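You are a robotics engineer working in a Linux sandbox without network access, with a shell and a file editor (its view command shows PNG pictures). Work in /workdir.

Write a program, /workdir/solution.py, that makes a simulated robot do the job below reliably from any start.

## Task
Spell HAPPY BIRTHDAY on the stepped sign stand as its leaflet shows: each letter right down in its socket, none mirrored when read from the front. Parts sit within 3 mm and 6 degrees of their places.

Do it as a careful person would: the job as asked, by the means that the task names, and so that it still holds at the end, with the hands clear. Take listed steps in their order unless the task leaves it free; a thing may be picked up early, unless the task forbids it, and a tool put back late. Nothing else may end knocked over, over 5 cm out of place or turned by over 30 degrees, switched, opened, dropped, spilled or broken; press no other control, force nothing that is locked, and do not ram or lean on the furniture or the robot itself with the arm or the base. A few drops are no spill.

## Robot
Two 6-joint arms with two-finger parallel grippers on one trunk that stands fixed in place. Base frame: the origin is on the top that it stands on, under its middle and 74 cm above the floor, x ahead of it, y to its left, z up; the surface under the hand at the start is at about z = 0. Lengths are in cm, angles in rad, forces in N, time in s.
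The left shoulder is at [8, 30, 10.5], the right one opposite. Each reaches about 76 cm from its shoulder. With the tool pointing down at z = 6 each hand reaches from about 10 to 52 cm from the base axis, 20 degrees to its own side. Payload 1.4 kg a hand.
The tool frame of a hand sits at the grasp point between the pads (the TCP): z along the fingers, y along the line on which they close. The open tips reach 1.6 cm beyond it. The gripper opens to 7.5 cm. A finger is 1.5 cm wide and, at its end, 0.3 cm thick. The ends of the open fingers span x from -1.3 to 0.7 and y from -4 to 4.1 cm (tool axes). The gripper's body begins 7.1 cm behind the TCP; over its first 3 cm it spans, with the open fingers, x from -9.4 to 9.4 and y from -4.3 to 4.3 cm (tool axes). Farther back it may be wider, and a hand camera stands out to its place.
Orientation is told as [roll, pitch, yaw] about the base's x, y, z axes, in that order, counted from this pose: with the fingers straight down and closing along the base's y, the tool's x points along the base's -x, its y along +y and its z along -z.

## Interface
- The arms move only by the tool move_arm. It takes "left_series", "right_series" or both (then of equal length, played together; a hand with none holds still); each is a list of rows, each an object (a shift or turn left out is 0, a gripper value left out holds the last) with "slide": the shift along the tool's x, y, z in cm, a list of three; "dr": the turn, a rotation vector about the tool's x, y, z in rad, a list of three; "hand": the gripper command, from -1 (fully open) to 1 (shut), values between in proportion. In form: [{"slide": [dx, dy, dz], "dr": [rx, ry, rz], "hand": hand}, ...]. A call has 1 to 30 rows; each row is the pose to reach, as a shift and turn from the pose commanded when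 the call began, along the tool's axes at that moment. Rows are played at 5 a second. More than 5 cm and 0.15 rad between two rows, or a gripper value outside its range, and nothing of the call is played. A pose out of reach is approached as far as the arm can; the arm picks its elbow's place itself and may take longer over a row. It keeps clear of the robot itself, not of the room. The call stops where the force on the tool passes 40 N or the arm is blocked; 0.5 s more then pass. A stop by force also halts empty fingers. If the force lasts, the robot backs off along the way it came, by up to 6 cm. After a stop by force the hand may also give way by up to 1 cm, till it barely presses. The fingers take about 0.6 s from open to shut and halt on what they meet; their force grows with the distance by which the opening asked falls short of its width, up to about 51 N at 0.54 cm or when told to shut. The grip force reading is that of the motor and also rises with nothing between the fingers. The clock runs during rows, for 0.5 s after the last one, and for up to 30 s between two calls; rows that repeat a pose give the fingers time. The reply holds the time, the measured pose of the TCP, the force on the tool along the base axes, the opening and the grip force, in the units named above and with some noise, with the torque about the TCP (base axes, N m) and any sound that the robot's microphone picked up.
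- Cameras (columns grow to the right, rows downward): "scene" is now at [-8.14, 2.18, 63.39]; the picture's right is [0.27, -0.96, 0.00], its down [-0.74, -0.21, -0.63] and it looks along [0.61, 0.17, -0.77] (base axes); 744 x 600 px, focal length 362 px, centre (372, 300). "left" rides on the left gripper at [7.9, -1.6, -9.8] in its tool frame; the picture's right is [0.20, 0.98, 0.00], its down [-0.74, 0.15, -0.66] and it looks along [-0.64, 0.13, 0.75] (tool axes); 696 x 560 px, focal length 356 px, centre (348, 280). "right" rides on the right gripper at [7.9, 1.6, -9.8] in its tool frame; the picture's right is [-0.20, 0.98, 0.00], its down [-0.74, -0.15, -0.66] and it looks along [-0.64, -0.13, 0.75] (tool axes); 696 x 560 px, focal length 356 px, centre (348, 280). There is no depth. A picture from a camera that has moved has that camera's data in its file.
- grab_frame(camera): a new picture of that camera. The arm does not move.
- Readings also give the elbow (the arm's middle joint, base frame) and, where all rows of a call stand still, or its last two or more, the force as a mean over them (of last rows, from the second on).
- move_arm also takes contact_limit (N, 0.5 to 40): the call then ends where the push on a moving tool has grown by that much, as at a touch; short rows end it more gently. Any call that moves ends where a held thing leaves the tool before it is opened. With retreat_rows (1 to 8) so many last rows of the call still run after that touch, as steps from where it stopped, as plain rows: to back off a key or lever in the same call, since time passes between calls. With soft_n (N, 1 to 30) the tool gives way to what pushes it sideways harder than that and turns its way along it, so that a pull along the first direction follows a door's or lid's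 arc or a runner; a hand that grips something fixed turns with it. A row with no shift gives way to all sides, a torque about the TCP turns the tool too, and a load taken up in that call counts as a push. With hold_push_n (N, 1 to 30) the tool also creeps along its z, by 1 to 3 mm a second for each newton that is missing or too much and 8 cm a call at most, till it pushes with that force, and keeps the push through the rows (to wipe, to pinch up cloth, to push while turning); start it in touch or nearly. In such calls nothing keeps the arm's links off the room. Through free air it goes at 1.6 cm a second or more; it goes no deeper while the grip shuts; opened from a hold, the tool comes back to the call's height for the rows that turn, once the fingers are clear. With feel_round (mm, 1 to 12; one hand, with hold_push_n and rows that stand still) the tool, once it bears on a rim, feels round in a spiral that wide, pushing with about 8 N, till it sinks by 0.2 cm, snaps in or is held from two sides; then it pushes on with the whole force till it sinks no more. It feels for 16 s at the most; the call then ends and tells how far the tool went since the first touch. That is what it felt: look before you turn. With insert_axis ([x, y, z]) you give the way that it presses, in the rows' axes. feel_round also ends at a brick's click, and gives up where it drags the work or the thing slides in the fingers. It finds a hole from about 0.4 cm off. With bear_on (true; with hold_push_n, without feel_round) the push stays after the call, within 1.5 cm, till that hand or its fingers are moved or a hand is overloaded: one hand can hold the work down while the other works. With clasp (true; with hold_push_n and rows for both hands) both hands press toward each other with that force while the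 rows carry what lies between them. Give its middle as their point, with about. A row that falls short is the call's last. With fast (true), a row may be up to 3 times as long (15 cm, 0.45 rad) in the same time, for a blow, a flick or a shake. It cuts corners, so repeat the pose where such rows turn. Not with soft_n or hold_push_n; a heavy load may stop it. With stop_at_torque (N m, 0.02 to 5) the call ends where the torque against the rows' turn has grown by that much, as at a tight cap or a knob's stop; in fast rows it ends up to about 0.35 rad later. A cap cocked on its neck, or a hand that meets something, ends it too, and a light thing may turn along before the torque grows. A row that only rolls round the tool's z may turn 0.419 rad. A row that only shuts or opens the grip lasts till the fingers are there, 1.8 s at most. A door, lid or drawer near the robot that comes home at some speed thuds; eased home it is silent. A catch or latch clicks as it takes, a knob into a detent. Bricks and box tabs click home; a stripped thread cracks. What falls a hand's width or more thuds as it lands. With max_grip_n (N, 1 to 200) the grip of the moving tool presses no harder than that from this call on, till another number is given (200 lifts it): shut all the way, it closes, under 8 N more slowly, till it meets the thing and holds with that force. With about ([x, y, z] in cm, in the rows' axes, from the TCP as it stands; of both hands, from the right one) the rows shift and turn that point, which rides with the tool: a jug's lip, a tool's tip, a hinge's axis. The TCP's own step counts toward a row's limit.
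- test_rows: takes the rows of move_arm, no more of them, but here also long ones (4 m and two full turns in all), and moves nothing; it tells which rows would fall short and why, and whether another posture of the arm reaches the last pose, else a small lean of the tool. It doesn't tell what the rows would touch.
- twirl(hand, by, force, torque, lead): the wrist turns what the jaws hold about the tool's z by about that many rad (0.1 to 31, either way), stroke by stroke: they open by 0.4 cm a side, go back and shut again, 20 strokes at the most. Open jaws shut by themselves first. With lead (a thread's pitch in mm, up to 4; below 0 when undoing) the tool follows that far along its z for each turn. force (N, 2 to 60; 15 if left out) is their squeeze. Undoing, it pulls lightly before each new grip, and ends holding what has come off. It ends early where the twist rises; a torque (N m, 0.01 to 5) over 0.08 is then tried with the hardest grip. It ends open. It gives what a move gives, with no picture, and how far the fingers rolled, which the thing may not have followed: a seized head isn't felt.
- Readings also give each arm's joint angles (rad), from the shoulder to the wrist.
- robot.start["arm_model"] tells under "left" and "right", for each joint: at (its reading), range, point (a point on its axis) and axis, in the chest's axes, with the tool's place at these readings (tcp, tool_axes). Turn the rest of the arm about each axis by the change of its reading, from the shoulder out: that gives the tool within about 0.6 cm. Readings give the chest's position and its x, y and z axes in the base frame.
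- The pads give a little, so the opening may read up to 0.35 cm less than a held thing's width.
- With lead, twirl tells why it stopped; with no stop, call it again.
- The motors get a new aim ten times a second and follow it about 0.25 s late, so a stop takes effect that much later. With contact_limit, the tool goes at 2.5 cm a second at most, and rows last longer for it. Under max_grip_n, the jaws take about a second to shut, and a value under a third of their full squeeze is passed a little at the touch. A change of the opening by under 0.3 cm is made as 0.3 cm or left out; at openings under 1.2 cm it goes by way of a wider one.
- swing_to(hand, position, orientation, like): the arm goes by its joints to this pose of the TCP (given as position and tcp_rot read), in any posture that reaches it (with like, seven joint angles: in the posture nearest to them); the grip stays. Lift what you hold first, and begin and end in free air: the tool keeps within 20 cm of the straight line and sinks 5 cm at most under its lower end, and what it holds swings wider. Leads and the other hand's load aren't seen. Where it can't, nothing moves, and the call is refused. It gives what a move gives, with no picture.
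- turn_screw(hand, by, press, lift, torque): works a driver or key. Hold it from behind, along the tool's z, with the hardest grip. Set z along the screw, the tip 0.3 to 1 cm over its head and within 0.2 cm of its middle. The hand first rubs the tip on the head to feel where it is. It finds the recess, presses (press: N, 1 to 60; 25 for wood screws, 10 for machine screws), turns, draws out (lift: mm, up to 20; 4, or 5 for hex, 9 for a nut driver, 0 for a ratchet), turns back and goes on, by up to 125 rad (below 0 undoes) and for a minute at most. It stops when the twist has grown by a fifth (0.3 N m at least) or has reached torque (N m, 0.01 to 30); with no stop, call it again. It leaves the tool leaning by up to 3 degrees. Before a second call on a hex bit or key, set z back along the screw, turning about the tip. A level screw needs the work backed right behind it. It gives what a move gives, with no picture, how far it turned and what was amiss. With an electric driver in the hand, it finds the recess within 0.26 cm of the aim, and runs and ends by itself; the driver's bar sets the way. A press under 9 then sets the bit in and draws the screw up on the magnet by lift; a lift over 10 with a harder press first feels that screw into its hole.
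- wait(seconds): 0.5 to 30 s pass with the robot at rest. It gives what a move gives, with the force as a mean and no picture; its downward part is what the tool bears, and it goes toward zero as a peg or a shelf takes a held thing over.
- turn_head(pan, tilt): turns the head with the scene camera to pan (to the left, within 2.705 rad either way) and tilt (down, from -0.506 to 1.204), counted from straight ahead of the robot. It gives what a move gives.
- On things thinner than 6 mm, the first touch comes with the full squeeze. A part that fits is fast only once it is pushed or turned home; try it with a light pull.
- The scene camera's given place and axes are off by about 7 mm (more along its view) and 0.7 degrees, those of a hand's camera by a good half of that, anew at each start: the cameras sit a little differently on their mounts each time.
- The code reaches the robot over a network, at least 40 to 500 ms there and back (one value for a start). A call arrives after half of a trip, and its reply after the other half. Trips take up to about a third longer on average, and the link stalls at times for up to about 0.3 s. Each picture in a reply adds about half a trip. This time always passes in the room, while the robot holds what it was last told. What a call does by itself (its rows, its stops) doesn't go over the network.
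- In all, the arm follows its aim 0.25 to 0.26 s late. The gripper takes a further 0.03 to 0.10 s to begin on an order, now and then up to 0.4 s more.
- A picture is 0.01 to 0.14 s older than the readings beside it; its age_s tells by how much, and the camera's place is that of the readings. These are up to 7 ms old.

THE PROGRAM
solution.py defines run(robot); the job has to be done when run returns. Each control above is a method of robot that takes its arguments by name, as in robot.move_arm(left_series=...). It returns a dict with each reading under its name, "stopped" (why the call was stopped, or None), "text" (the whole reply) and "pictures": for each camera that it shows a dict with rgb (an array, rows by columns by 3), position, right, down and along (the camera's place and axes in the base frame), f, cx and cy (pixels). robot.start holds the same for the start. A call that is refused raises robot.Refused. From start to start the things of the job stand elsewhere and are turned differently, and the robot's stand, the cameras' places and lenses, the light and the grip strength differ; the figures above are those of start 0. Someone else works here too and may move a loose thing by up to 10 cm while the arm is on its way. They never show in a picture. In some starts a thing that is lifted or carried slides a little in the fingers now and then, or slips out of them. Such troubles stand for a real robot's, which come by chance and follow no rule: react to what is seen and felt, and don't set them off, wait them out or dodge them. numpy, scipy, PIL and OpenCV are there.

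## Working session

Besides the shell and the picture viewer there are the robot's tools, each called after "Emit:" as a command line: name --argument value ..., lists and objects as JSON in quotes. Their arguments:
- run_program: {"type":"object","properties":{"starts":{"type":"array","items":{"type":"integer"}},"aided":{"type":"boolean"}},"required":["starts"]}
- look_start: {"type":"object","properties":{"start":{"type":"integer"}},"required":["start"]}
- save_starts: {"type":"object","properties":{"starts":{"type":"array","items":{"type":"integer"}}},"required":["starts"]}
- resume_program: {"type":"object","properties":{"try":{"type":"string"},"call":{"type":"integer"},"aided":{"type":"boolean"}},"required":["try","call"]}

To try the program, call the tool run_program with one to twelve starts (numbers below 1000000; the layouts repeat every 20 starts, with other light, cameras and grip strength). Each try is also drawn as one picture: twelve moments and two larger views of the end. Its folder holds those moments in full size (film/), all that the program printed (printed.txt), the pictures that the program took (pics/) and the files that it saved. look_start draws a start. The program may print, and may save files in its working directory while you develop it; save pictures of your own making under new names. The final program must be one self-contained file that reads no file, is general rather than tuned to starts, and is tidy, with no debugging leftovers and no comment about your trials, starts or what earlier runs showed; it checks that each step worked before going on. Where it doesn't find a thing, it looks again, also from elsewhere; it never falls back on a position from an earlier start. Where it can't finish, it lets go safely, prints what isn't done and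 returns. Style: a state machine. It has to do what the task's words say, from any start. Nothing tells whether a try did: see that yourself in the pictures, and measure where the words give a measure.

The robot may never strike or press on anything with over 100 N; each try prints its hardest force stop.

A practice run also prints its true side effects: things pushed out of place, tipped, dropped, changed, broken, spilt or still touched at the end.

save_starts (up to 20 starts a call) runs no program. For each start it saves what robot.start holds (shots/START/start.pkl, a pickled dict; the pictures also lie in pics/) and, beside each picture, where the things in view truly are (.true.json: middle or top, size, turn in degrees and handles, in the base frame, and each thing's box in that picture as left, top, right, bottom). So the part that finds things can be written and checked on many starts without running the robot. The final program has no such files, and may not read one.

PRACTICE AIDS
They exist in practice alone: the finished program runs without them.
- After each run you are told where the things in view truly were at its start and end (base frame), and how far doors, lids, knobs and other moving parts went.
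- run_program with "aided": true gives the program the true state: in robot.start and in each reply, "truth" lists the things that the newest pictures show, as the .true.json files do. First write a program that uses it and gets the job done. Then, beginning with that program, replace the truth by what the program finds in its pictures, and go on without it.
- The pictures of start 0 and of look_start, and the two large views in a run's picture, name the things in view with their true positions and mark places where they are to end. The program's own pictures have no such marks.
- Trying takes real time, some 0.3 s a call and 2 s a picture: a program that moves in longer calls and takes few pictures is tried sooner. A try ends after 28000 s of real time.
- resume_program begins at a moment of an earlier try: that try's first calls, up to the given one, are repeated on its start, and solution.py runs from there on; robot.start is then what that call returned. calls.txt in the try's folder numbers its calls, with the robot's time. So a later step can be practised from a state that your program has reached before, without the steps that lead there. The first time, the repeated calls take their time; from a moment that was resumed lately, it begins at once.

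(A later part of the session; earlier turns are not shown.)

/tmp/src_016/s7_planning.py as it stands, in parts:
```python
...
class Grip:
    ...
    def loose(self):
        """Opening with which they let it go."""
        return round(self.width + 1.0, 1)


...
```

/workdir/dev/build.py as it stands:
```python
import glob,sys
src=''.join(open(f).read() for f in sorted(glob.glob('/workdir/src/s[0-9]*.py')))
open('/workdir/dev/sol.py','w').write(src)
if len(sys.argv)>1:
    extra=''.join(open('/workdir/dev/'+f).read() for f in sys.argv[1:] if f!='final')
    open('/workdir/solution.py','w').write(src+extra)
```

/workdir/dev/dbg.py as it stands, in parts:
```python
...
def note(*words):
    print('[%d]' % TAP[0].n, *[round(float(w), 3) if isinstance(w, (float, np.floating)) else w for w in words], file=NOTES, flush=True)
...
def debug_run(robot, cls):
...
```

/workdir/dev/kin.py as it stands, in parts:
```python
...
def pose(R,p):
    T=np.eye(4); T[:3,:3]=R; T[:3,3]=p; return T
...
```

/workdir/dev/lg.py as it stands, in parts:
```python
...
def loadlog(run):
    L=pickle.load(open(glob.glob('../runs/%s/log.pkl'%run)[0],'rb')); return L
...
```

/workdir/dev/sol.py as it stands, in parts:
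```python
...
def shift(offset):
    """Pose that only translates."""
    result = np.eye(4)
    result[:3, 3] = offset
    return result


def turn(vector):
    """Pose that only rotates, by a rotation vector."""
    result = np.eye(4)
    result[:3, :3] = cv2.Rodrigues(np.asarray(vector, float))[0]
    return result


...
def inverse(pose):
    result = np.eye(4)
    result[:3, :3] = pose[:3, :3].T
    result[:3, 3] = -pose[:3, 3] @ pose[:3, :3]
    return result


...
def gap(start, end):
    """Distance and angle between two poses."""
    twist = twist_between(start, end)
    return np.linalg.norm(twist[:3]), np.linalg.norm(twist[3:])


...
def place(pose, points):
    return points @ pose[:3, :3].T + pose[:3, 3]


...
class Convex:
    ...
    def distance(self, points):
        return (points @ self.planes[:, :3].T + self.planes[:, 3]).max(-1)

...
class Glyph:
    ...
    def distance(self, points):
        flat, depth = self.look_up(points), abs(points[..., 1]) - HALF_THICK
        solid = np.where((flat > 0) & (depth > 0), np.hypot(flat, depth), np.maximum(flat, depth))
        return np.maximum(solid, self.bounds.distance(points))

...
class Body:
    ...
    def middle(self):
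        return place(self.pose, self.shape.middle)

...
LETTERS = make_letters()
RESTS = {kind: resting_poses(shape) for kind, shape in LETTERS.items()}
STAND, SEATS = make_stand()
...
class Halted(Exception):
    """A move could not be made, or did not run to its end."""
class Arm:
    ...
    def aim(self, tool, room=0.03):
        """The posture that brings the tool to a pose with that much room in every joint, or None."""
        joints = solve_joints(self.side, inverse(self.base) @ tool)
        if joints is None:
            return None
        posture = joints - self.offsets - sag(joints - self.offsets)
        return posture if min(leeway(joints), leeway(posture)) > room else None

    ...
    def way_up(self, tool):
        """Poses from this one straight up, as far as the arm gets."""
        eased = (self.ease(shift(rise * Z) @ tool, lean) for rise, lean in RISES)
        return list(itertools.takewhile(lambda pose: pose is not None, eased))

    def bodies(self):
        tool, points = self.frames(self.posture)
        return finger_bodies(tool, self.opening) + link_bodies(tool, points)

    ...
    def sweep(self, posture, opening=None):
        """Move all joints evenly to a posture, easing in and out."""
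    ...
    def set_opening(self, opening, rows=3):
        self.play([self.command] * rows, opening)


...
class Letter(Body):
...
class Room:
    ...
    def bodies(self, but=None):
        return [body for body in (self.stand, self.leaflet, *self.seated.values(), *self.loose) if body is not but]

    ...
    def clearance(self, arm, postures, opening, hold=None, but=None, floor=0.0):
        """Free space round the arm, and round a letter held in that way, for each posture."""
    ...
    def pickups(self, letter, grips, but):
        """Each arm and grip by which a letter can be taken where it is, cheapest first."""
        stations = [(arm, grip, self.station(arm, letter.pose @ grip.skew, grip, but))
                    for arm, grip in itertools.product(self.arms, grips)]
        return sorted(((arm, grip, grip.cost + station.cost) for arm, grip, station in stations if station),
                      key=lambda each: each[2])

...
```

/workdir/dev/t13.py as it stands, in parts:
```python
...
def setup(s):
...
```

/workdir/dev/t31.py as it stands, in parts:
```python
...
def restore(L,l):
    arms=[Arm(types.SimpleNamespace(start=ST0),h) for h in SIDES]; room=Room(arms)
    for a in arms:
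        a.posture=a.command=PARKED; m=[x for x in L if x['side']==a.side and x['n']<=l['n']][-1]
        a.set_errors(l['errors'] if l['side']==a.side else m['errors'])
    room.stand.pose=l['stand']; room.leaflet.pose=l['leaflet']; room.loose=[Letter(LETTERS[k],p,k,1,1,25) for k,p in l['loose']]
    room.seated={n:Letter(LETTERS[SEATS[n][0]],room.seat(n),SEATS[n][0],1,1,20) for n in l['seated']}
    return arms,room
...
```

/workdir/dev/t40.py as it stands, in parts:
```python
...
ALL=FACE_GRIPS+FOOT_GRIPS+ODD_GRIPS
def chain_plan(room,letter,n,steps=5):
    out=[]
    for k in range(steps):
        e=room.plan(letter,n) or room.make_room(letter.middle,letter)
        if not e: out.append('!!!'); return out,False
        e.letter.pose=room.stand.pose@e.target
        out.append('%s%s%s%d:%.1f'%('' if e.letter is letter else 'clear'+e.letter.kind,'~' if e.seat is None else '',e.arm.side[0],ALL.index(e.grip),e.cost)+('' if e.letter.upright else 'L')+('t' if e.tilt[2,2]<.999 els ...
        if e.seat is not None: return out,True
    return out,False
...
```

View /workdir/view/t50b.png

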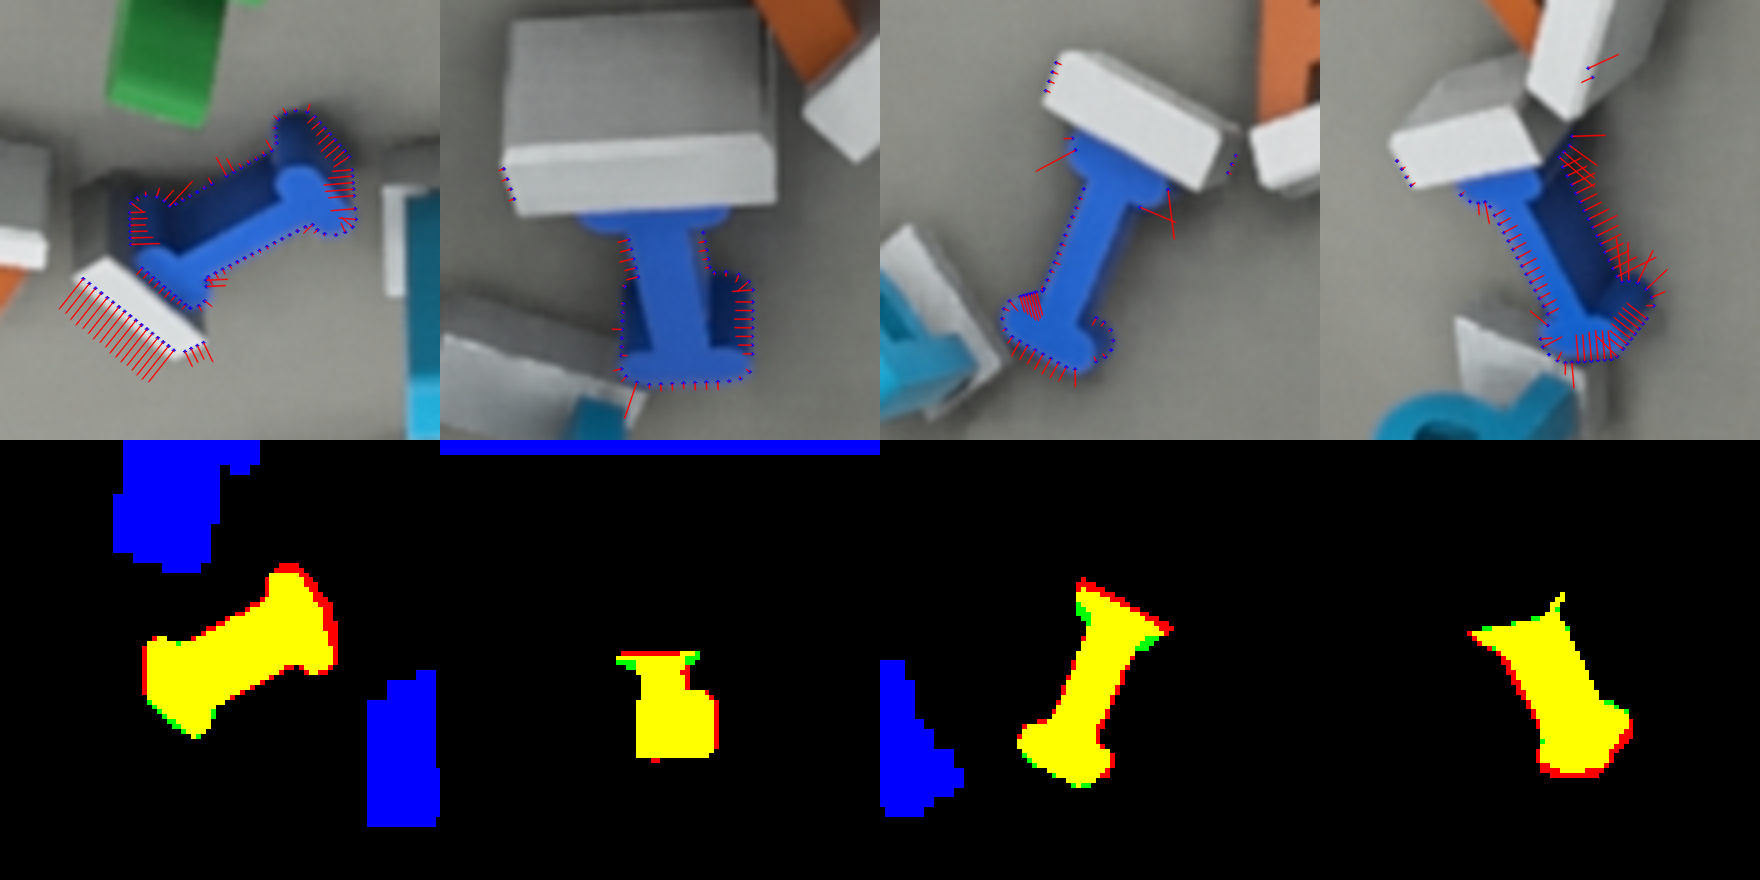

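View /workdir/view/t50.png

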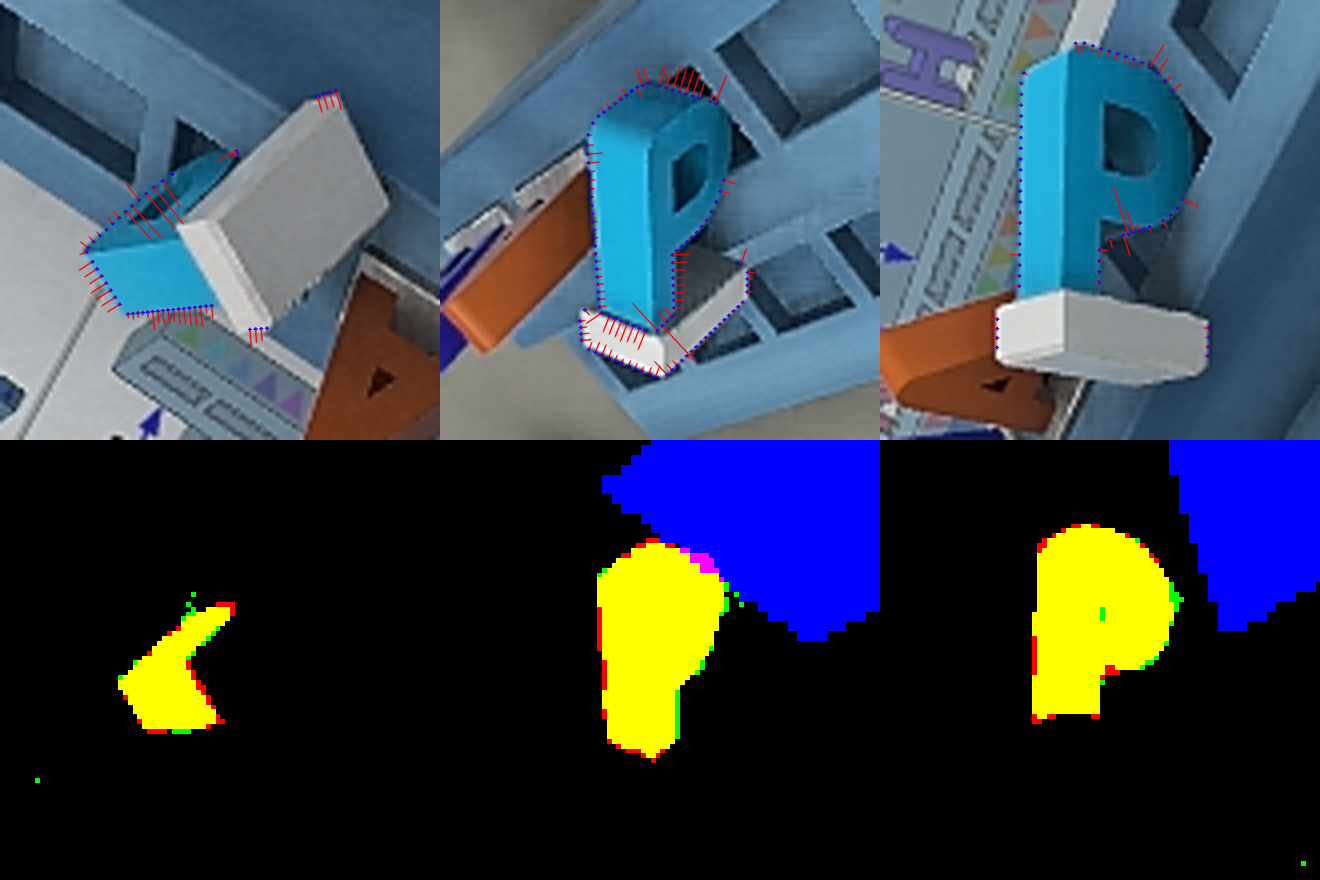

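```bash
cd /workdir/dev; cat t13.py | head -30; cat > t51.py <<'EOF'
from t40 import *
for run,kinds in (('022_start1','P'),('022_start2','P'),('022_start3','P'),('022_start0','P')):
    L=loadlog(run); l=[x for x in L if any(k=='P' and p[2,2]<0.9 for k,p in x['loose'])][-1]; arms,room=restore(L,l)
    for x in room.loose:
        if x.kind in kinds and not x.upright:
            print(run,x.middle,place(inverse(room.stand.pose),x.middle),x.pose[:3,:3].T.ravel())
            P=room.pickups(x,ALL,x); print([(a.side[0],ALL.index(g),round(float(c),1)) for a,g,c in P])
            for a in arms:
                for g in ALL:
                    w=a.way_up(x.pose@g.skew@g.hold)
                    if len(w)>=4:
                        q=np.array([a.aim(t) for t in w]); c=min(room.clearance(a,q[:-1],wd,but=x).min() for wd in (g.width,g.wide))
                        if c>-1 and g.wide<g.width+1.6: print('  ',a.side,ALL.index(g),round(c,2),room.clearance(a,q[-1],g.wide,g.hold,x),w[0][:3,2])
EOF
python t51.py
```

```text
from lg import *
import json
def layout(s):
    T={}
    for f in glob.glob('../shots/%d/pics/*.true.json'%s):
        d=json.load(open(f)); d=d if isinstance(d,list) else d.get('things',d)
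        for t in d: T[(t['name'],tuple(t['centre']))]=t
    return list(T.values())
def setup(s):
    arms=[Arm(types.SimpleNamespace(start=ST0),h) for h in SIDES]; room=Room(arms)
    for a in arms: a.posture=a.command=PARKED
    for t in layout(s):
        if t['name']=='birthday sign stand': room.set_stand(tpose(t)); room.leaflet.pose=room.stand.pose@shift(9.2*Y)
        if t['name'].endswith('sign letter'):
            k=t['name'].split()[1].upper(); room.loose.append(Letter(LETTERS[k],tpose(t),k,1,1,20))
    p=pickle.load(open('../shots/%d/start.pkl'%s,'rb'))['pictures']['scene']; v=View(p,table_colour([p],np.s_[250:500:4,150:600:4]),from_axes([p['right'],p['down'],p['along']],p['position']))
    v.pose=room.stand.pose@inverse(find_stand(v).pose)@v.pose; room.leaflet.pose=find_leaflet([v],room.stand.pose)
    tr=[t for t in layout(s) if t['name']=='birthday sign leaflet']
    if tr: room.leaflet.pose=tpose(tr[0])@shift(-9.65*Y)
    return arms,room
if __name__=='__main__':
  for s in range(20):
    arms,room=setup(s); out=[]
    for n,(kind,seat) in enumerate(SEATS):
        best={}
        for a in arms:
            for hold,c in HOLDS:
                tool=room.seat(n)@hold
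                if a.aim(tool,0.06) is None or min(room.clearance(a,a.aim(tool),w)[0] for w in (THICKNESS,2.3))<0.1: continue
                r=0
022_start1 [50.81  34.139  1.626] [-19.188  11.157   1.626] [ 0.08  -0.993 -0.086 -0.417  0.045 -0.908  0.905  0.109 -0.411]
[]
022_start2 [44.832 17.53   8.328] [-0.153  2.236  8.328] [-0.115  0.135 -0.984  0.756  0.655  0.002  0.645 -0.743 -0.177]
[]
   left 96 -0.41 [2.699] [ 0.931  0.361 -0.059]
   left 97 -0.24 [2.706] [ 0.98  -0.148 -0.135]
   left 98 -0.24 [2.706] [ 0.98  -0.148 -0.135]
   left 99 -0.41 [2.706] [ 0.931  0.361 -0.059]
   left 100 -0.47 [2.706] [ 0.809  0.588 -0.014]
   right 96 -0.41 [2.699] [ 0.931  0.361 -0.059]
   right 98 -0.27 [2.59] [ 0.982 -0.145 -0.12 ]
   right 99 -0.41 [2.705] [ 0.931  0.361 -0.059]
   right 100 -0.47 [2.705] [ 0.809  0.588 -0.014]
   right 104 -0.92 [1.888] [0.181 0.977 0.113]
022_start3 [42.974 24.514  0.973] [-17.228   4.104   0.973] [-0.899  0.438 -0.001  0.037  0.08   0.996  0.437  0.895 -0.088]
[]
   left 106 -0.91 [0.741] [-0.263 -0.542 -0.798]
   left 108 -0.62 [2.633] [-0.113 -0.234 -0.966]
   left 109 -0.43 [2.736] [ 0.001 -0.001 -1.   ]
   left 110 -0.47 [2.345] [ 0.114  0.231 -0.966]
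022_start0 [46.833 16.842  1.138] [-0.546 10.018  1.138] [-0.552  0.832  0.063  0.112 -0.001  0.994  0.826  0.555 -0.092]
[]
```

```bash
cd /workdir/dev; sed -i 's/room.make_room(letter.middle,letter)/room.make_room(letter.middle,but=letter)/' t40.py; cat > t52.py <<'EOF'
from t40 import *
import copy
rng=np.random.default_rng(int(sys.argv[1])); good=tot=0
for s in eval(sys.argv[2]):
    arms,room=setup(s); out=[]; t0=time.time()
    for n,(kind,seat) in enumerate(SEATS):
        c=[l for l in room.loose if l.kind==kind]
        if c:
            letter=c[0]
            if rng.random()<0.3:
                keep=[(l,l.pose) for l in room.loose]
                for _ in range(50):
                    r=rng.choice([1,2,1,2,1,2,3,4]); m=letter.middle[:2]+rng.normal(0,2,2)
                    p=turn(rng.uniform(0,6.28)*Z)@RESTS[kind][r]; p=shift(np.append(m-place(p,2.5*Z)[:2],0))@p
                    pts=place(p,np.vstack([letter.shape.solids[0].pieces.reshape(-1,3),letter.shape.solids[1].corners]))
                    if min(b.distance(pts).min() for b in room.bodies(letter))>0.1: break
                letter.pose=p; t1=time.time()
                o,ok=chain_plan(room,letter,n,7); tot+=1; good+=ok
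                print(s,kind,r,letter.middle.round(0) if not ok else '',' '.join(o),round(time.time()-t1),flush=True)
                for l,p in keep: l.pose=p
            room.loose.remove(letter)
        room.seated[n]=Letter(LETTERS[kind],room.seat(n),kind,1,1,20)
print(good,tot)
EOF
(timeout 560 python t52.py 0 "range(0,5)" > /tmp/a.txt &  timeout 560 python t52.py 1 "range(10,15)" > /tmp/b.txt; wait); cat /tmp/a.txt /tmp/b.txt
```

```text
0 A 1  ~r90:7.9t l3:0.4 1
0 R 1  ~l86:6.5L ~l90:8.8t l17:1.4 2
0 T 1  ~l90:8.8t l24:1.4 2
0 H 3  ~l81:7.5t l24:1.4 2
1 I 1  ~l106:8.8t l24:1.0 1
2 P 2  ~l96:6.9L ~l92:8.4t l4:0.7 2
2 B 4  ~l53:6.7t l10:0.0 1
2 I 1  ~l90:8.6t l17:1.0 1
2 R 2  ~l104:8.4t l24:1.0 1
2 H 1 [ 54. -15.   1.] !!! 1
3 A 2  ~r95:6.5L ~l104:8.7t r17:1.1 3
3 Y 1  ~l109:6.5L ~l90:7.5t r4:0.1 3
4 Y 3  ~r65:5.7 r5:0.2 2
4 T 3  ~l65:6.8 l24:1.4 2
4 H 2  ~l104:8.8t l17:1.4 2
4 D 2  ~r104:8.8t l17:1.4 2
15 16
10 P 3  ~r40:8.9L ~r65:6.1 l4:0.5 3
10 B 4  ~l54:5.9t l4:0.1 1
10 H 2  ~r95:6.5L ~l104:8.8t l17:1.4 3
10 D 1  ~l110:6.9L ~l90:9.1t l17:1.4 2
11 H 2  ~r92:8.1t r5:0.4 1
11 P 2  ~r95:6.6L ~r100:6.5L ~r104:7.5t r11:0.1 4
11 B 1  ~r86:6.5L ~r90:8.0t r26:0.5 3
11 R 2 [29. -8.  1.] clearT~l3:2.0 !!! 3
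11 T 3  ~l65:6.5 r24:1.0 2
11 D 2  ~l100:6.5L ~l104:8.7t r24:1.2 3
11 A 2  ~r100:6.5L ~l104:8.4t r17:1.0 3
12 H 2  ~l95:6.5L ~r104:7.9t l10:0.4 3
12 P 2  ~r96:6.9L ~l104:8.1t l10:0.6 2
12 P 3  ~l40:8.6L ~r59:6.3t l4:0.6 3
12 B 3  ~r43:5.7t l10:0.0 1
12 R 1  ~l86:6.5L ~l90:8.5t l24:1.0 3
13 A 2  ~l104:9.9t l12:2.4 1
13 P 4 [ 55. -17.   2.] clearB~r10:2.0 !!! 1
14 H 1  ~l86:6.5L ~l90:7.5t l3:0.0 3
14 A 1  ~l90:8.6t r13:1.1 1
18 20
```

```bash
cd /workdir/dev; cat > drop.py <<'EOF'

class DropJob(Job):
    todo = None
    def next_seat(self):
        return next((number for number in (5, 6, 7, 8, 10) if number not in self.room.seated), None)
    def carry(self):
        room, errand = self.room, self.errand
        if self.todo is None:
            self.todo = {5, 6, 7, 8, 10}; self.rng = np.random.default_rng(int(abs(room.stand.pose[0, 3]) * 1000))
        n = self.next_seat()
        if n in self.todo and errand.seat is not None:
            self.todo.remove(n); arm = errand.arm
            for _ in range(200):
                tool = shift(self.rng.normal(0, [2, 2, 0.5])) @ arm.tool() @ turn(self.rng.normal(0, 0.4, 3))
                q = arm.aim(tool, 0.1)
                if q is not None and gap(tool, arm.tool())[1] > 0.5 and abs(q - arm.posture).max() < 1.2 and room.clearance(arm, np.linspace(arm.posture, q, 6), 3.5, self.held.hold)[1:].min() > 0.8: break
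            else:
                return super().carry()
            arm.sweep(q)
            note('DROP', errand.letter.kind, arm.tool()[:3, 3])
            arm.set_opening(3.5); arm.set_opening(0, 5)
            raise Halted('dropped')
        return super().carry()

def run(robot):
    debug_run(robot, DropJob)
EOF
python build.py dbg.py drop.py
```

```text
(no output)
```

Emit:
run_program --starts '[4,10,11,12]' --aided true

```text
start 4: the program ran to its end; ended at 1692 s after 756 calls; force stops 0; side effects: none; picture: runs/023_start4/film.png
truly, at the start (base frame, cm): birthday sign stand middle [35.7, 12.4, 3.4], turned -86.0 degrees; capital h sign letter middle [14.3, -0.2, 2.5], turned -85.0 degrees; capital a sign letter middle [17.0, 33.1, 2.5], turned 101.0 degrees; capital p sign letter middle [40.4, -7.9, 2.5], turned 171.0 degrees; capital p sign letter middle [44.0, 37.3, 2.5], turned -79.0 degrees; capital y sign letter middle [12.8, 11.2, 2.5], turned 47.0 degrees; capital b sign letter middle [32.9, -12.9, 2.5], turned -116.0 degrees; capital i sign letter middle [29.2, 32.7, 2.5], turned 109.0 degrees; capital r sign letter middle [25.5, 21.6, 2.5], turned -4.0 degrees; capital t sign letter middle [24.8, 2.5, 2.5], turned -137.0 degrees; capital h sign letter middle [18.7, -7.3, 2.5], turned -45.0 degrees; capital d sign letter middle [16.4, 23.8, 2.5], turned 78.0 degrees; capital a sign letter middle [11.6, -13.6, 2.5], turned -158.0 degrees; capital y sign letter middle [33.0, 41.1, 2.5], turned -79.0 degrees; screen panel middle [37.0, -32.0, 2.0], turned -90.0 degrees; parts rest middle [30.0, -32.0, 1.0], turned -90.0 degrees
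truly, at the end (base frame, cm): birthday sign stand middle [35.7, 12.4, 3.4], turned -86.0 degrees; capital h sign letter middle [14.3, -0.2, 2.5], turned -85.0 degrees; capital a sign letter middle [17.0, 33.1, 2.5], turned 101.0 degrees; capital p sign letter middle [40.4, -7.9, 2.5], turned 171.0 degrees; capital p sign letter middle [44.0, 37.3, 2.5], turned -79.0 degrees; capital y sign letter middle [12.8, 11.2, 2.5], turned 47.0 degrees; capital b sign letter middle [32.3, 26.2, 3.9], turned -86.0 degrees; capital i sign letter middle [32.6, 22.2, 3.9], turned -86.0 degrees; capital r sign letter middle [32.8, 18.3, 3.9], turned -87.0 degrees; capital t sign letter middle [33.0, 14.3, 3.9], turned 94.0 degrees; capital h sign letter middle [18.7, -7.3, 2.5], turned -45.0 degrees; capital d sign letter middle [14.5, 37.0, 0.9], turned -5.0 degrees; capital a sign letter middle [11.6, -13.6, 2.5], turned -158.0 degrees; capital y sign letter middle [33.0, 41.1, 2.5], turned -79.0 degrees; drawing board case middle [25.7, -54.0, 1.0], turned -90.0 degrees
Not done. Not in their sockets: H (place 1), A (place 2), P (place 3), P (place 4), Y (place 5), H (place 10), D (place 11), A (place 12), Y (place 13)
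calls 756 pictures 148 cpu 122

start 10: the program ran to its end; ended at 1278 s after 531 calls; force stops 0; side effects: none; picture: runs/023_start10/film.png
truly, at the start (base frame, cm): birthday sign stand middle [38.1, 9.1, 3.4], turned -86.0 degrees; capital h sign letter middle [20.5, -2.3, 2.5], turned -113.0 degrees; capital a sign letter middle [25.6, 39.1, 2.5], turned 116.0 degrees; capital p sign letter middle [45.3, -14.2, 2.5], turned -144.0 degrees; capital p sign letter middle [37.8, 31.2, 2.5], turned -41.0 degrees; capital y sign letter middle [17.5, 4.0, 2.5], turned 2.0 degrees; capital b sign letter middle [21.6, -8.4, 2.5], turned -76.0 degrees; capital i sign letter middle [28.8, 31.3, 2.5], turned -54.0 degrees; capital r sign letter middle [26.7, 5.7, 2.5], turned -13.0 degrees; capital t sign letter middle [21.1, 9.0, 2.5], turned -161.0 degrees; capital h sign letter middle [35.0, -21.8, 2.5], turned 24.0 degrees; capital d sign letter middle [28.5, 19.3, 2.5], turned 89.0 degrees; capital a sign letter middle [28.5, -21.9, 2.5], turned 151.0 degrees; capital y sign letter middle [39.7, 38.8, 2.5], turned -100.0 degrees; screen panel middle [42.0, -37.0, 2.0], turned -90.0 degrees; eraser bar middle [33.0, -37.0, 2.8], turned 0.0 degrees
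truly, at the end (base frame, cm): birthday sign stand middle [38.1, 9.1, 3.4], turned -86.0 degrees; capital h sign letter middle [20.5, -2.3, 2.5], turned -113.0 degrees; capital a sign letter middle [25.6, 39.1, 2.5], turned 116.0 degrees; capital p sign letter middle [45.3, -14.2, 2.5], turned -144.0 degrees; capital p sign letter middle [14.9, -14.4, 2.5], turned -95.0 degrees; capital y sign letter middle [17.5, 4.0, 2.5], turned 2.0 degrees; capital b sign letter middle [34.7, 22.9, 3.9], turned -86.0 degrees; capital i sign letter middle [23.9, 25.5, 0.9], turned -175.0 degrees; capital r sign letter middle [26.7, 5.7, 2.5], turned -13.0 degrees; capital t sign letter middle [21.1, 9.0, 2.5], turned -161.0 degrees; capital h sign letter middle [35.0, -21.8, 2.5], turned 24.0 degrees; capital d sign letter middle [20.6, -10.2, 2.5], turned -165.0 degrees; capital a sign letter middle [28.5, -21.9, 2.5], turned 151.0 degrees; capital y sign letter middle [39.7, 38.8, 2.5], turned -100.0 degrees; drawing stylus middle [25.9, -37.0, 2.1], turned -90.0 degrees
Not done. Not in their sockets: H (place 1), A (place 2), P (place 3), P (place 4), Y (place 5), I (place 7), R (place 8), T (place 9), H (place 10), D (place 11), A (place 12), Y (place 13)
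calls 531 pictures 114 cpu 119

start 11: the program ran to its end; ended at 998 s after 424 calls; force stops 0; side effects: none; picture: runs/023_start11/film.png
truly, at the start (base frame, cm): birthday sign stand middle [36.9, -0.3, 3.4], turned -91.0 degrees; capital h sign letter middle [20.2, -15.1, 2.5], turned -110.0 degrees; capital a sign letter middle [32.3, 33.7, 2.5], turned 61.0 degrees; capital p sign letter middle [44.3, -20.2, 2.5], turned -179.0 degrees; capital p sign letter middle [54.2, 17.7, 2.5], turned -67.0 degrees; capital y sign letter middle [22.3, 7.2, 2.5], turned -18.0 degrees; capital b sign letter middle [30.2, -20.3, 2.5], turned -94.0 degrees; capital i sign letter middle [19.3, 17.2, 2.5], turned 151.0 degrees; capital r sign letter middle [26.7, -7.8, 2.5], turned -137.0 degrees; capital t sign letter middle [18.7, -0.3, 2.5], turned -148.0 degrees; capital h sign letter middle [36.8, -25.4, 2.5], turned 97.0 degrees; capital d sign letter middle [36.8, 26.6, 2.5], turned 75.0 degrees; capital a sign letter middle [14.9, -12.8, 2.5], turned -102.0 degrees; capital y sign letter middle [45.4, 36.4, 2.5], turned -178.0 degrees; screen panel middle [42.0, -42.0, 2.0], turned -90.0 degrees; parts rest middle [35.0, -42.0, 1.0], turned -90.0 degrees
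truly, at the end (base frame, cm): birthday sign stand middle [36.9, -0.3, 3.4], turned -91.0 degrees; capital h sign letter middle [20.2, -15.1, 2.5], turned -110.0 degrees; capital a sign letter middle [32.3, 33.7, 2.5], turned 61.0 degrees; capital p sign letter middle [44.3, -20.2, 2.5], turned -179.0 degrees; capital p sign letter middle [54.2, 17.7, 2.5], turned -67.0 degrees; capital y sign letter middle [22.3, 7.2, 2.5], turned -18.0 degrees; capital b sign letter middle [34.7, 13.7, 3.9], turned -91.0 degrees; capital i sign letter middle [34.7, 9.7, 3.9], turned 89.0 degrees; capital r sign letter middle [23.0, -5.3, 1.5], turned -56.0 degrees; capital t sign letter middle [18.7, -0.3, 2.5], turned -148.0 degrees; capital h sign letter middle [26.2, 15.1, 2.5], turned -95.0 degrees; capital d sign letter middle [36.8, 26.6, 2.5], turned 75.0 degrees; capital a sign letter middle [14.9, -12.8, 2.5], turned -102.0 degrees; capital y sign letter middle [45.4, 36.4, 2.5], turned -178.0 degrees; drawing stylus middle [25.9, -42.0, 2.1], turned -90.0 degrees
Not done. Not in their sockets: H (place 1), A (place 2), P (place 3), P (place 4), Y (place 5), R (place 8), T (place 9), H (place 10), D (place 11), A (place 12), Y (place 13)
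calls 424 pictures 85 cpu 111

start 12: the program ran to its end; ended at 1745 s after 837 calls; force stops 0; side effects: none; picture: runs/023_start12/film.png
truly, at the start (base frame, cm): birthday sign stand middle [42.6, 21.7, 3.4], turned -95.0 degrees; capital h sign letter middle [28.5, 9.0, 2.5], turned -93.0 degrees; capital a sign letter middle [25.5, 39.1, 2.5], turned -110.0 degrees; capital p sign letter middle [46.8, 0.1, 2.5], turned -160.0 degrees; capital p sign letter middle [40.8, 48.8, 2.5], turned -27.0 degrees; capital y sign letter middle [27.8, 29.8, 2.5], turned -7.0 degrees; capital b sign letter middle [36.5, 0.2, 2.5], turned -107.0 degrees; capital i sign letter middle [32.3, 47.2, 2.5], turned 115.0 degrees; capital r sign letter middle [26.8, 25.3, 2.5], turned -9.0 degrees; capital t sign letter middle [25.7, 14.7, 2.5], turned -129.0 degrees; capital h sign letter middle [53.4, -6.9, 2.5], turned -81.0 degrees; capital d sign letter middle [38.6, 43.4, 2.5], turned 58.0 degrees; capital a sign letter middle [41.7, -5.0, 2.5], turned 166.0 degrees; capital y sign letter middle [52.7, 51.8, 2.5], turned -39.0 degrees; eraser bar middle [38.0, -22.0, 2.8], turned 0.0 degrees; parts rest middle [40.0, -22.0, 1.0], turned -90.0 degrees
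truly, at the end (base frame, cm): birthday sign stand middle [37.4, 22.9, 3.4], turned -99.0 degrees; capital h sign letter middle [26.3, 10.0, 2.5], turned -166.0 degrees; capital a sign letter middle [25.5, 39.1, 2.5], turned -110.0 degrees; capital p sign letter middle [47.8, -1.1, 2.5], turned -120.0 degrees; capital y sign letter middle [27.8, 29.8, 2.5], turned -7.0 degrees; capital b sign letter middle [37.1, 37.1, 3.9], turned -99.0 degrees; capital i sign letter middle [36.5, 33.1, 3.9], turned 81.0 degrees; capital r sign letter middle [35.9, 29.2, 3.9], turned -99.0 degrees; capital t sign letter middle [35.3, 25.2, 3.9], turned 81.0 degrees; capital h sign letter middle [53.4, -6.9, 2.5], turned -81.0 degrees; capital d sign letter middle [34.0, 17.3, 3.9], turned -98.0 degrees; capital a sign letter middle [41.7, -5.0, 2.5], turned 166.0 degrees; capital y sign letter middle [52.7, 51.8, 2.5], turned -39.0 degrees
Not done. Not in their sockets: H (place 1), A (place 2), P (place 3), P (place 4), Y (place 5), H (place 10), A (place 12), Y (place 13)
calls 837 pictures 161 cpu 156
```

```bash
cd /workdir; for s in 4 10 11 12; do echo == $s; grep -vE "^\[[0-9]+\]   (head|stand|hold|push|seat)|\] new .* True 0\.[89]|thud|dropped|locate|calib" runs/023_start$s/notes.txt | grep -E "^\[" | cut -c1-130 | head -42; done
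```

```text
== 4
[64] search [] 13 0 0
[64] errand 5 B left 4 5 0.513 0.375
[77] DROP B [ 32.125 -14.498   9.548]
[94] examine B 3 3 [ 19.712 -30.831   1.631] 0.372 0.005 [-0.808  0.187  0.559]
[97] examine B 4 4 [ 19.823 -31.07    1.823] 0.4 0.006 [-0.611  0.118  0.783]
[109] examine B 3 3 [ 29.203 -13.47    1.163] 0.848 0.104 [ 0.07   0.994 -0.085]
[109] search [] 13 2 0
[109] errand 5 B left 90 None 7.446 0.104
[112] errand 5 B left 90 None 7.808 0.179
[138] errand 5 B left 5 5 0.208 0.38
[170] errand 6 I left 16 6 1.3 0.221
[183] DROP I [25.299 35.691 10.232]
[201] examine I 3 3 [25.3   35.796  1.317] 0.881 0.153 [-0.007  0.993 -0.114]
[201] search [] 12 1 0
[201] errand 6 I left 106 None 8.562 0.153
[227] errand 6 I left 17 6 1.307 0.153
[259] errand 7 R left 17 7 1.354 0.323
[271] DROP R [26.799 19.626  9.195]
[276] search [] 11 0 0
[276] errand 7 R left 16 7 1.453 0.104
[279] errand 7 R left 16 7 1.453 0.529
[317] errand 8 T left 17 8 1.354 0.967
[333] DROP T [25.074  3.616  9.726]
[350] examine T 3 3 [28.062 -4.065  2.247] 0.935 0.232 [-0.007 -0.895  0.447]
[350] search [] 10 1 0
[350] errand 8 T right 104 None 9.708 0.232
[381] errand 8 T right 5 8 1.678 0.232
[413] errand 10 D left 8 None 3.568 0.383
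[439] errand 10 D left 17 10 0.954 0.383
[454] DROP D [17.196 42.01  10.102]
[555] search ['D'] 8 7 18
[656] search ['D'] 8 7 18
[744] new P [-46.482 -13.867   2.514] True 0.756 75.691
[753] search ['D'] 9 6 18
== 10
[67] search [] 13 0 0
[67] errand 5 B left 4 5 0.056 0.432
[80] DROP B [20.232 -9.165  9.273]
[86] gone A [25.781 38.958  2.504] 0.315 79.533
[89] search [] 13 1 0
[89] errand 5 B left 5 5 0.208 0.068
[93] errand 5 B left 5 5 0.208 0.442
[126] errand 6 I left 24 6 1.354 0.967
[138] DROP I [33.541 33.056 10.037]
[143] gone A [25.911 38.878  2.521] 0.31 79.552
[155] examine I 4 3 [35.497 29.054  1.242] 0.837 0.086 [ 0.021  0.996 -0.081]
[155] search [] 12 1 0
[155] errand 6 D left 10 None 2.002 0.391
[159] pick: not shown
[162] gone A [25.783 38.825  2.526] 0.18 79.524
[166] search [] 12 0 1
[166] errand 6 D left 10 None 2.002 0.512
[172] pick: not shown
[175] gone A [25.777 39.019  2.461] 0.259 79.529
[178] search [] 12 1 0
[178] errand 6 D left 10 None 2.002 0.194
[200] errand 6 P left 4 None 2.056 0.449
[223] errand 6 I left 110 None 6.912 0.086
[247] errand 6 I left 109 None 6.509 0.086
[270] errand 6 I left 90 None 8.847 0.086
[276] pick: not shown
[279] gone A [25.921 38.848  2.53 ] 0.215 79.546
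[318] examine I 3 3 [ 42.214 -68.703   1.833] 0.489 0.024 [-0.891 -0.162 -0.425]
[321] examine I 4 4 [ 43.987 -69.473   2.753] 0.485 0.032 [ 0.017  0.267 -0.964]
[330] examine I 3 3 [ 43.221 -69.559   2.667] 0.51 0.029 [ 0.117  0.329 -0.937]
[333] examine I 4 4 [ 43.964 -69.471   2.788] 0.451 0.051 [-0.087  0.287 -0.954]
[393] search ['I'] 11 4 18
[395] gone A [25.866 38.702  2.519] 0.201 79.505
[451] examine I 3 3 [ 12.936 103.672   1.821] 0.439 0.004 [-0.211  0.978  0.008]
[454] examine I 4 4 [ 12.94  103.67    1.822] 0.45 0.006 [-0.211  0.977  0.002]
[473] examine I 3 3 [ 42.134 -68.839   1.815] 0.5 0.028 [-0.892 -0.205 -0.402]
[476] examine I 4 4 [ 44.075 -69.373   2.711] 0.48 0.029 [ 0.09   0.252 -0.963]
[485] examine I 3 3 [ 43.244 -69.604   2.744] 0.517 0.015 [-0.108 -0.223 -0.969]
[488] examine I 4 4 [ 43.827 -69.322   2.839] 0.454 0.013 [-0.035  0.166 -0.985]
[527] search ['I'] 11 6 18
== 11
[66] new B [ 29.572 -20.384   2.492] True 1.0 40.321
[66] search [] 14 0 0
[66] errand 5 B right 26 5 0.508 0.586
[70] gone P [13.561 44.7    2.542] 0.325 72.786
[78] DROP B [ 30.849 -20.646  10.987]
[92] examine B 3 3 [ 25.338 -41.435   1.143] 0.473 0.009 [-0.983  0.186 -0.005]
[95] examine B 4 4 [ 25.501 -41.469   0.956] 0.401 0.007 [-0.991  0.133 -0.013]
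[109] examine B 3 3 [ 32.484 -24.121   1.045] 0.921 0.082 [-0.018 -0.996 -0.09 ]
[109] search [] 13 2 0
[109] errand 5 H right 25 None 2.579 0.939
[133] errand 5 B right 92 None 7.927 0.082
[137] errand 5 B right 92 None 7.994 0.157
[164] errand 5 B left 4 5 0.056 0.392
[191] errand 6 I left 16 6 1.453 0.254
[203] DROP I [21.309 14.975  9.476]
[209] search [] 12 0 0
[209] errand 6 I left 24 6 1.354 0.929
[240] errand 7 R right 24 7 1.12 0.335
[254] DROP R [27.273 -8.575  8.71 ]
[270] examine R 3 3 [22.377 -5.249  1.697] 0.939 0.093 [-0.998 -0.007 -0.061]
[270] search [] 11 1 0
[270] errand 7 R left 54 None 6.96 0.093
[275] errand 7 R left 54 None 7.224 0.168
[280] pick: not shown
[294] examine R 3 3 [22.354 -5.27   1.728] 0.935 0.092 [-0.998 -0.001 -0.065]
[294] search [] 11 1 0
[294] errand 7 R left 54 None 7.008 0.092
[299] errand 7 R left 54 None 7.236 0.167
[304] pick: not shown
[318] examine R 3 3 [22.354 -5.312  1.646] 0.931 0.063 [-0.997  0.004 -0.071]
[318] search [] 11 1 0
[318] errand 7 R left 54 None 7.068 0.063
[323] errand 7 R left 54 None 7.233 0.138
[326] errand 7 R left 54 None 7.249 0.213
[331] pick: not shown
[345] examine R 3 3 [22.365 -5.262  1.72 ] 0.927 0.113 [-0.998  0.002 -0.058]
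[345] search [] 11 1 0
[345] errand 7 R left 54 None 6.9 0.113
[350] errand 7 R left 54 None 7.19 0.188
[355] pick: not shown
[369] examine R 3 3 [22.336 -5.251  1.804] 0.935 0.118 [-0.998 -0.01  -0.06 ]
[369] search [] 11 1 0
== 12
[64] new Y [28.707 29.809  2.537] True 0.795 28.568
[64] search [] 13 0 0
[64] errand 5 B left 4 5 0.473 0.584
[77] DROP B [38.652  2.961  9.983]
[83] gone H [29.346  9.141  2.513] 0.279 70.872
[83] gone A [26.392 39.179  2.485] 0.0 78.652
[84] moved in search
[99] examine B 3 3 [ 32.024 -20.934   1.774] 0.423 0.006 [ 0.709 -0.511  0.486]
[104] examine B 4 4 [ 32.003 -21.144   1.798] 0.399 0.001 [ 0.639 -0.507  0.578]
[123] examine B 3 3 [43.3    3.299  1.168] 0.92 0.057 [-0.024 -0.997 -0.077]
[135] search [] 13 5 1
[135] errand 5 B left 96 None 6.769 0.057
[138] errand 5 B left 96 None 6.768 0.132
[141] errand 5 B left 96 None 6.771 0.207
[165] errand 5 B right 104 None 8.053 0.207
[193] errand 5 B left 9 5 0.488 0.382
[227] errand 6 I left 17 6 0.953 0.289
[239] DROP I [31.042 47.01   9.065]
[244] gone A [26.386 39.361  2.524] 0.0 78.747
[257] examine I 3 3 [38.64  52.403  1.   ] 0.878 0.142 [ 0.011 -0.998 -0.064]
[257] search [] 12 2 0
[257] errand 6 P left 3 None 2.002 0.483
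[283] errand 6 I left 95 None 6.508 0.142
[308] errand 6 I left 104 None 8.454 0.142
[313] pick: not shown
[316] gone A [26.422 39.216  2.563] 0.0 78.696
[327] examine I 3 3 [20.935 22.742  1.249] 0.93 0.166 [ 0.013 -0.996 -0.088]
[327] search [] 12 1 0
[327] errand 6 I left 104 None 7.885 0.166
[357] errand 6 I left 24 6 0.953 0.166
[392] errand 7 R left 17 7 1.354 0.396
[404] DROP R [25.964 23.247  9.542]
[409] gone A [26.453 39.016  2.564] 0.0 78.615
[422] examine R 3 3 [26.416 20.155  1.151] 0.908 0.16 [-0.004  0.996 -0.088]
[422] search [] 11 1 0
[422] errand 7 R left 86 None 6.51 0.16
[446] errand 7 R left 90 None 8.139 0.16
[450] pick: not shown
[453] gone A [26.431 38.932  2.552] 0.0 78.567
[464] examine R 3 3 [19.664 -8.099  1.25 ] 0.91 0.138 [-0.023  0.996 -0.083]
[467] search [] 11 2 1
[467] errand 7 R right 106 None 7.933 0.138
```

```bash
cd /workdir; sed -n '/^\[6[4-9]\]/,/^\[99\]/p' runs/023_start12/notes.txt | cut -c1-170; sed -n 74,88p runs/023_start12/calls.txt | cut -c1-200; ls runs/023_start12/pics | sed -n 30,50p
```

```text
[64] new I [33.368 47.217  2.555] True 0.897 21.45
[64] new H [54.378 -6.991  2.441] True 0.909 55.298
[64] new P [41.699 48.896  2.556] True 0.958 40.303
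[64] new P [47.707  0.095  2.537] True 0.979 46.6
[64] new Y [53.833 51.958  2.494] True 0.992 50.207
[64] new D [39.659 43.407  2.508] True 0.823 36.275
[64] new Y [28.707 29.809  2.537] True 0.795 28.568
[64] new R [27.685 25.326  2.53 ] True 0.957 28.087
[64] new H [29.412  8.733  2.486] True 0.986 40.495
[64] new B [37.545 -0.173  2.507] True 0.971 48.55
[64] new T [26.638 14.595  2.549] True 0.999 35.802
[64] new A [26.507 39.211  2.495] True 0.997 43.759
[64] new A [42.562 -5.058  2.508] True 0.953 37.471
[64] search [] 13 0 0
[64] errand 5 B left 4 5 0.473 0.584
[65]   head 628 0.903 0.001
[68]   stand 0 0.0 0.0
[75]   hold 69 71 106 [ 0.041  0.02   0.014 -0.009 -0.001 -0.004] 
[77] DROP B [38.652  2.961  9.983]
[79] halted in carry dropped
[83] gone H [29.346  9.141  2.513] 0.279 70.872
[83] gone A [26.392 39.179  2.485] 0.0 78.652
[83] new H [27.257  9.985  2.52 ] True 0.939 70.633
[83] new P [48.816 -1.04   2.523] True 0.825 83.531
[84]   head 628 0.041 0.023
[84]   head found (564, 26, (np.float64(5.365588403811298), np.float64(0.06812547322207853)))
[84] moved in search
[86] locate 563 0.896 [ 0.001 -0.001  0.014  0.002 -0.    -0.   ]
[87] new P [48.78  -1.041  2.524] True 0.813 83.469
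[88]   head 626 0.907 0.001
[90] new P [49.196 -0.683  2.51 ] True 0.97 48.767
[91]   head 626 0.904 0.002
[96]   head 13 0.077 0.0
[96]   head found None
[99] examine B 3 3 [ 32.024 -20.934   1.774] 0.423 0.006 [ 0.709 -0.511  0.486]
74 157.2 s move_arm
75 157.4 s grab_frame
76 159.8 s move_arm
77 162.1 s move_arm
78 163.6 s move_arm
79 165.5 s move_arm
80 166.7 s wait
81 171.4 s move_arm
82 176.2 s move_arm
83 176.3 s grab_frame
84 178.2 s grab_frame
85 179.3 s grab_frame
86 180.5 s grab_frame
87 181.7 s grab_frame
88 183.4 s grab_frame
028_scene.png
033_left.json
033_left.png
034_scene.json
034_scene.png
037_left.json
037_left.png
038_scene.json
038_scene.png
040_left.json
040_left.png
041_scene.json
041_scene.png
047_right.json
047_right.png
048_scene.json
048_scene.png
050_right.json
050_right.png
051_scene.json
051_scene.png
```

```bash
cd /workdir; ls runs/023_start12/pics/*.png | sed -n 30,42p; python - <<'EOF'
import cv2,numpy as np,glob
fs=[f for f in sorted(glob.glob('/workdir/runs/023_start12/pics/*.png')) if 65<=int(f.split('/')[-1][:3])<=84 and len(f.split('/')[-1].split('_')[0])==3]
print(fs)
ims=[cv2.resize(cv2.imread(f),(744,600)) for f in fs[:4]]
cv2.imwrite('/workdir/view/a.png',np.vstack([np.hstack(ims[:2]),np.hstack(ims[2:4])]))
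EOF
```

```text
runs/023_start12/pics/061_right.png
runs/023_start12/pics/062_scene.png
runs/023_start12/pics/064_right.png
runs/023_start12/pics/065_scene.png
runs/023_start12/pics/067_right.png
runs/023_start12/pics/068_scene.png
runs/023_start12/pics/070_right.png
runs/023_start12/pics/074_scene.png
runs/023_start12/pics/075_scene.png
runs/023_start12/pics/076_scene.png
runs/023_start12/pics/080_left.png
runs/023_start12/pics/088_left.png
runs/023_start12/pics/098_scene.png
['/workdir/runs/023_start12/pics/065_scene.png', '/workdir/runs/023_start12/pics/067_right.png', '/workdir/runs/023_start12/pics/068_scene.png', '/workdir/runs/023_start12/pics/070_right.png', '/workdir/runs/023_start12/pics/074_scene.png', '/workdir/runs/023_start12/pics/075_scene.png', '/workdir/runs/023_start12/pics/076_scene.png', '/workdir/runs/023_start12/pics/080_left.png']
```

View /workdir/view/a.png

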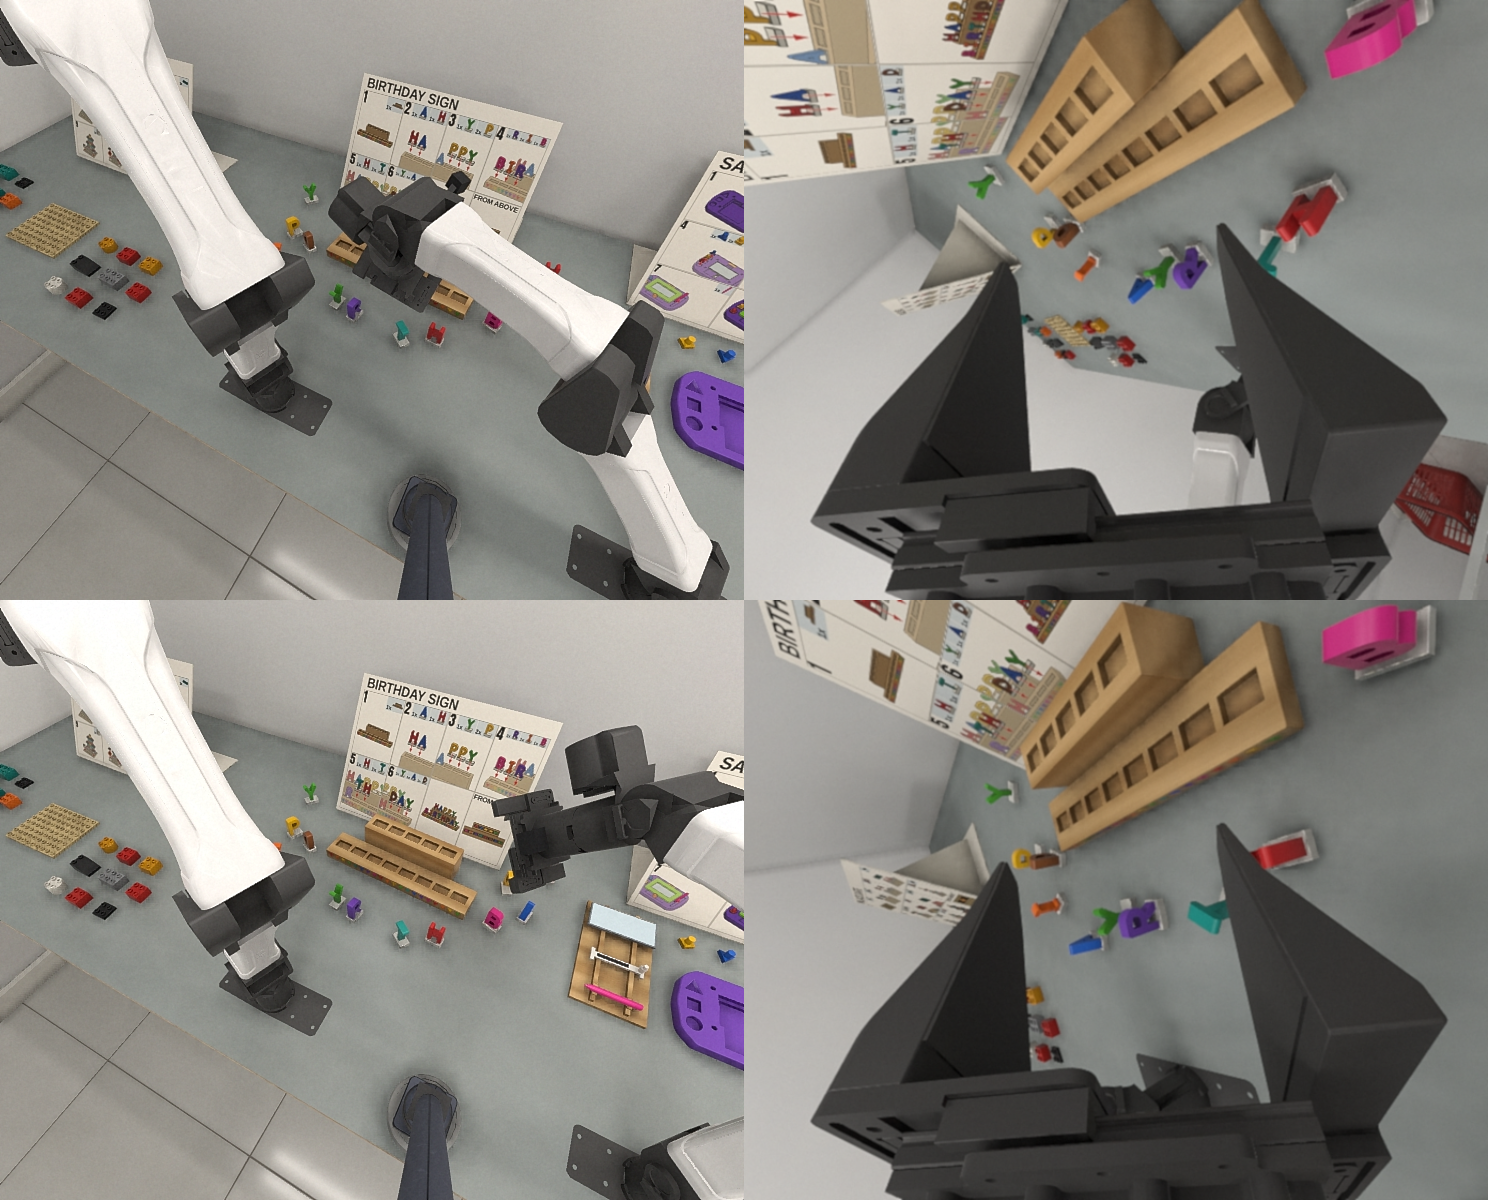

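```bash
cd /workdir; python - <<'EOF'
import cv2,numpy as np,glob
fs=['/workdir/runs/023_start12/pics/'+f for f in ('076_scene.png','080_left.png','088_left.png','098_scene.png')]
ims=[cv2.resize(cv2.imread(f),(620,500)) for f in fs[:4]]
cv2.imwrite('/workdir/view/a.png',np.vstack([np.hstack(ims[:2]),np.hstack(ims[2:4])]))
EOF
ls runs/023_start12 runs/023_start12/film; grep -c . runs/023_start12/calls.txt
```

```text
runs/023_start12:
calls.txt
film
film.png
log.pkl
notes.txt
pics
printed.txt
solution.py

runs/023_start12/film:
00_0s.png
01_533s.png
02_956s.png
03_1172s.png
04_1323s.png
05_1387s.png
06_1459s.png
07_1599s.png
08_1621s.png
09_1636s.png
10_1696s.png
11_1745s.png
837
```

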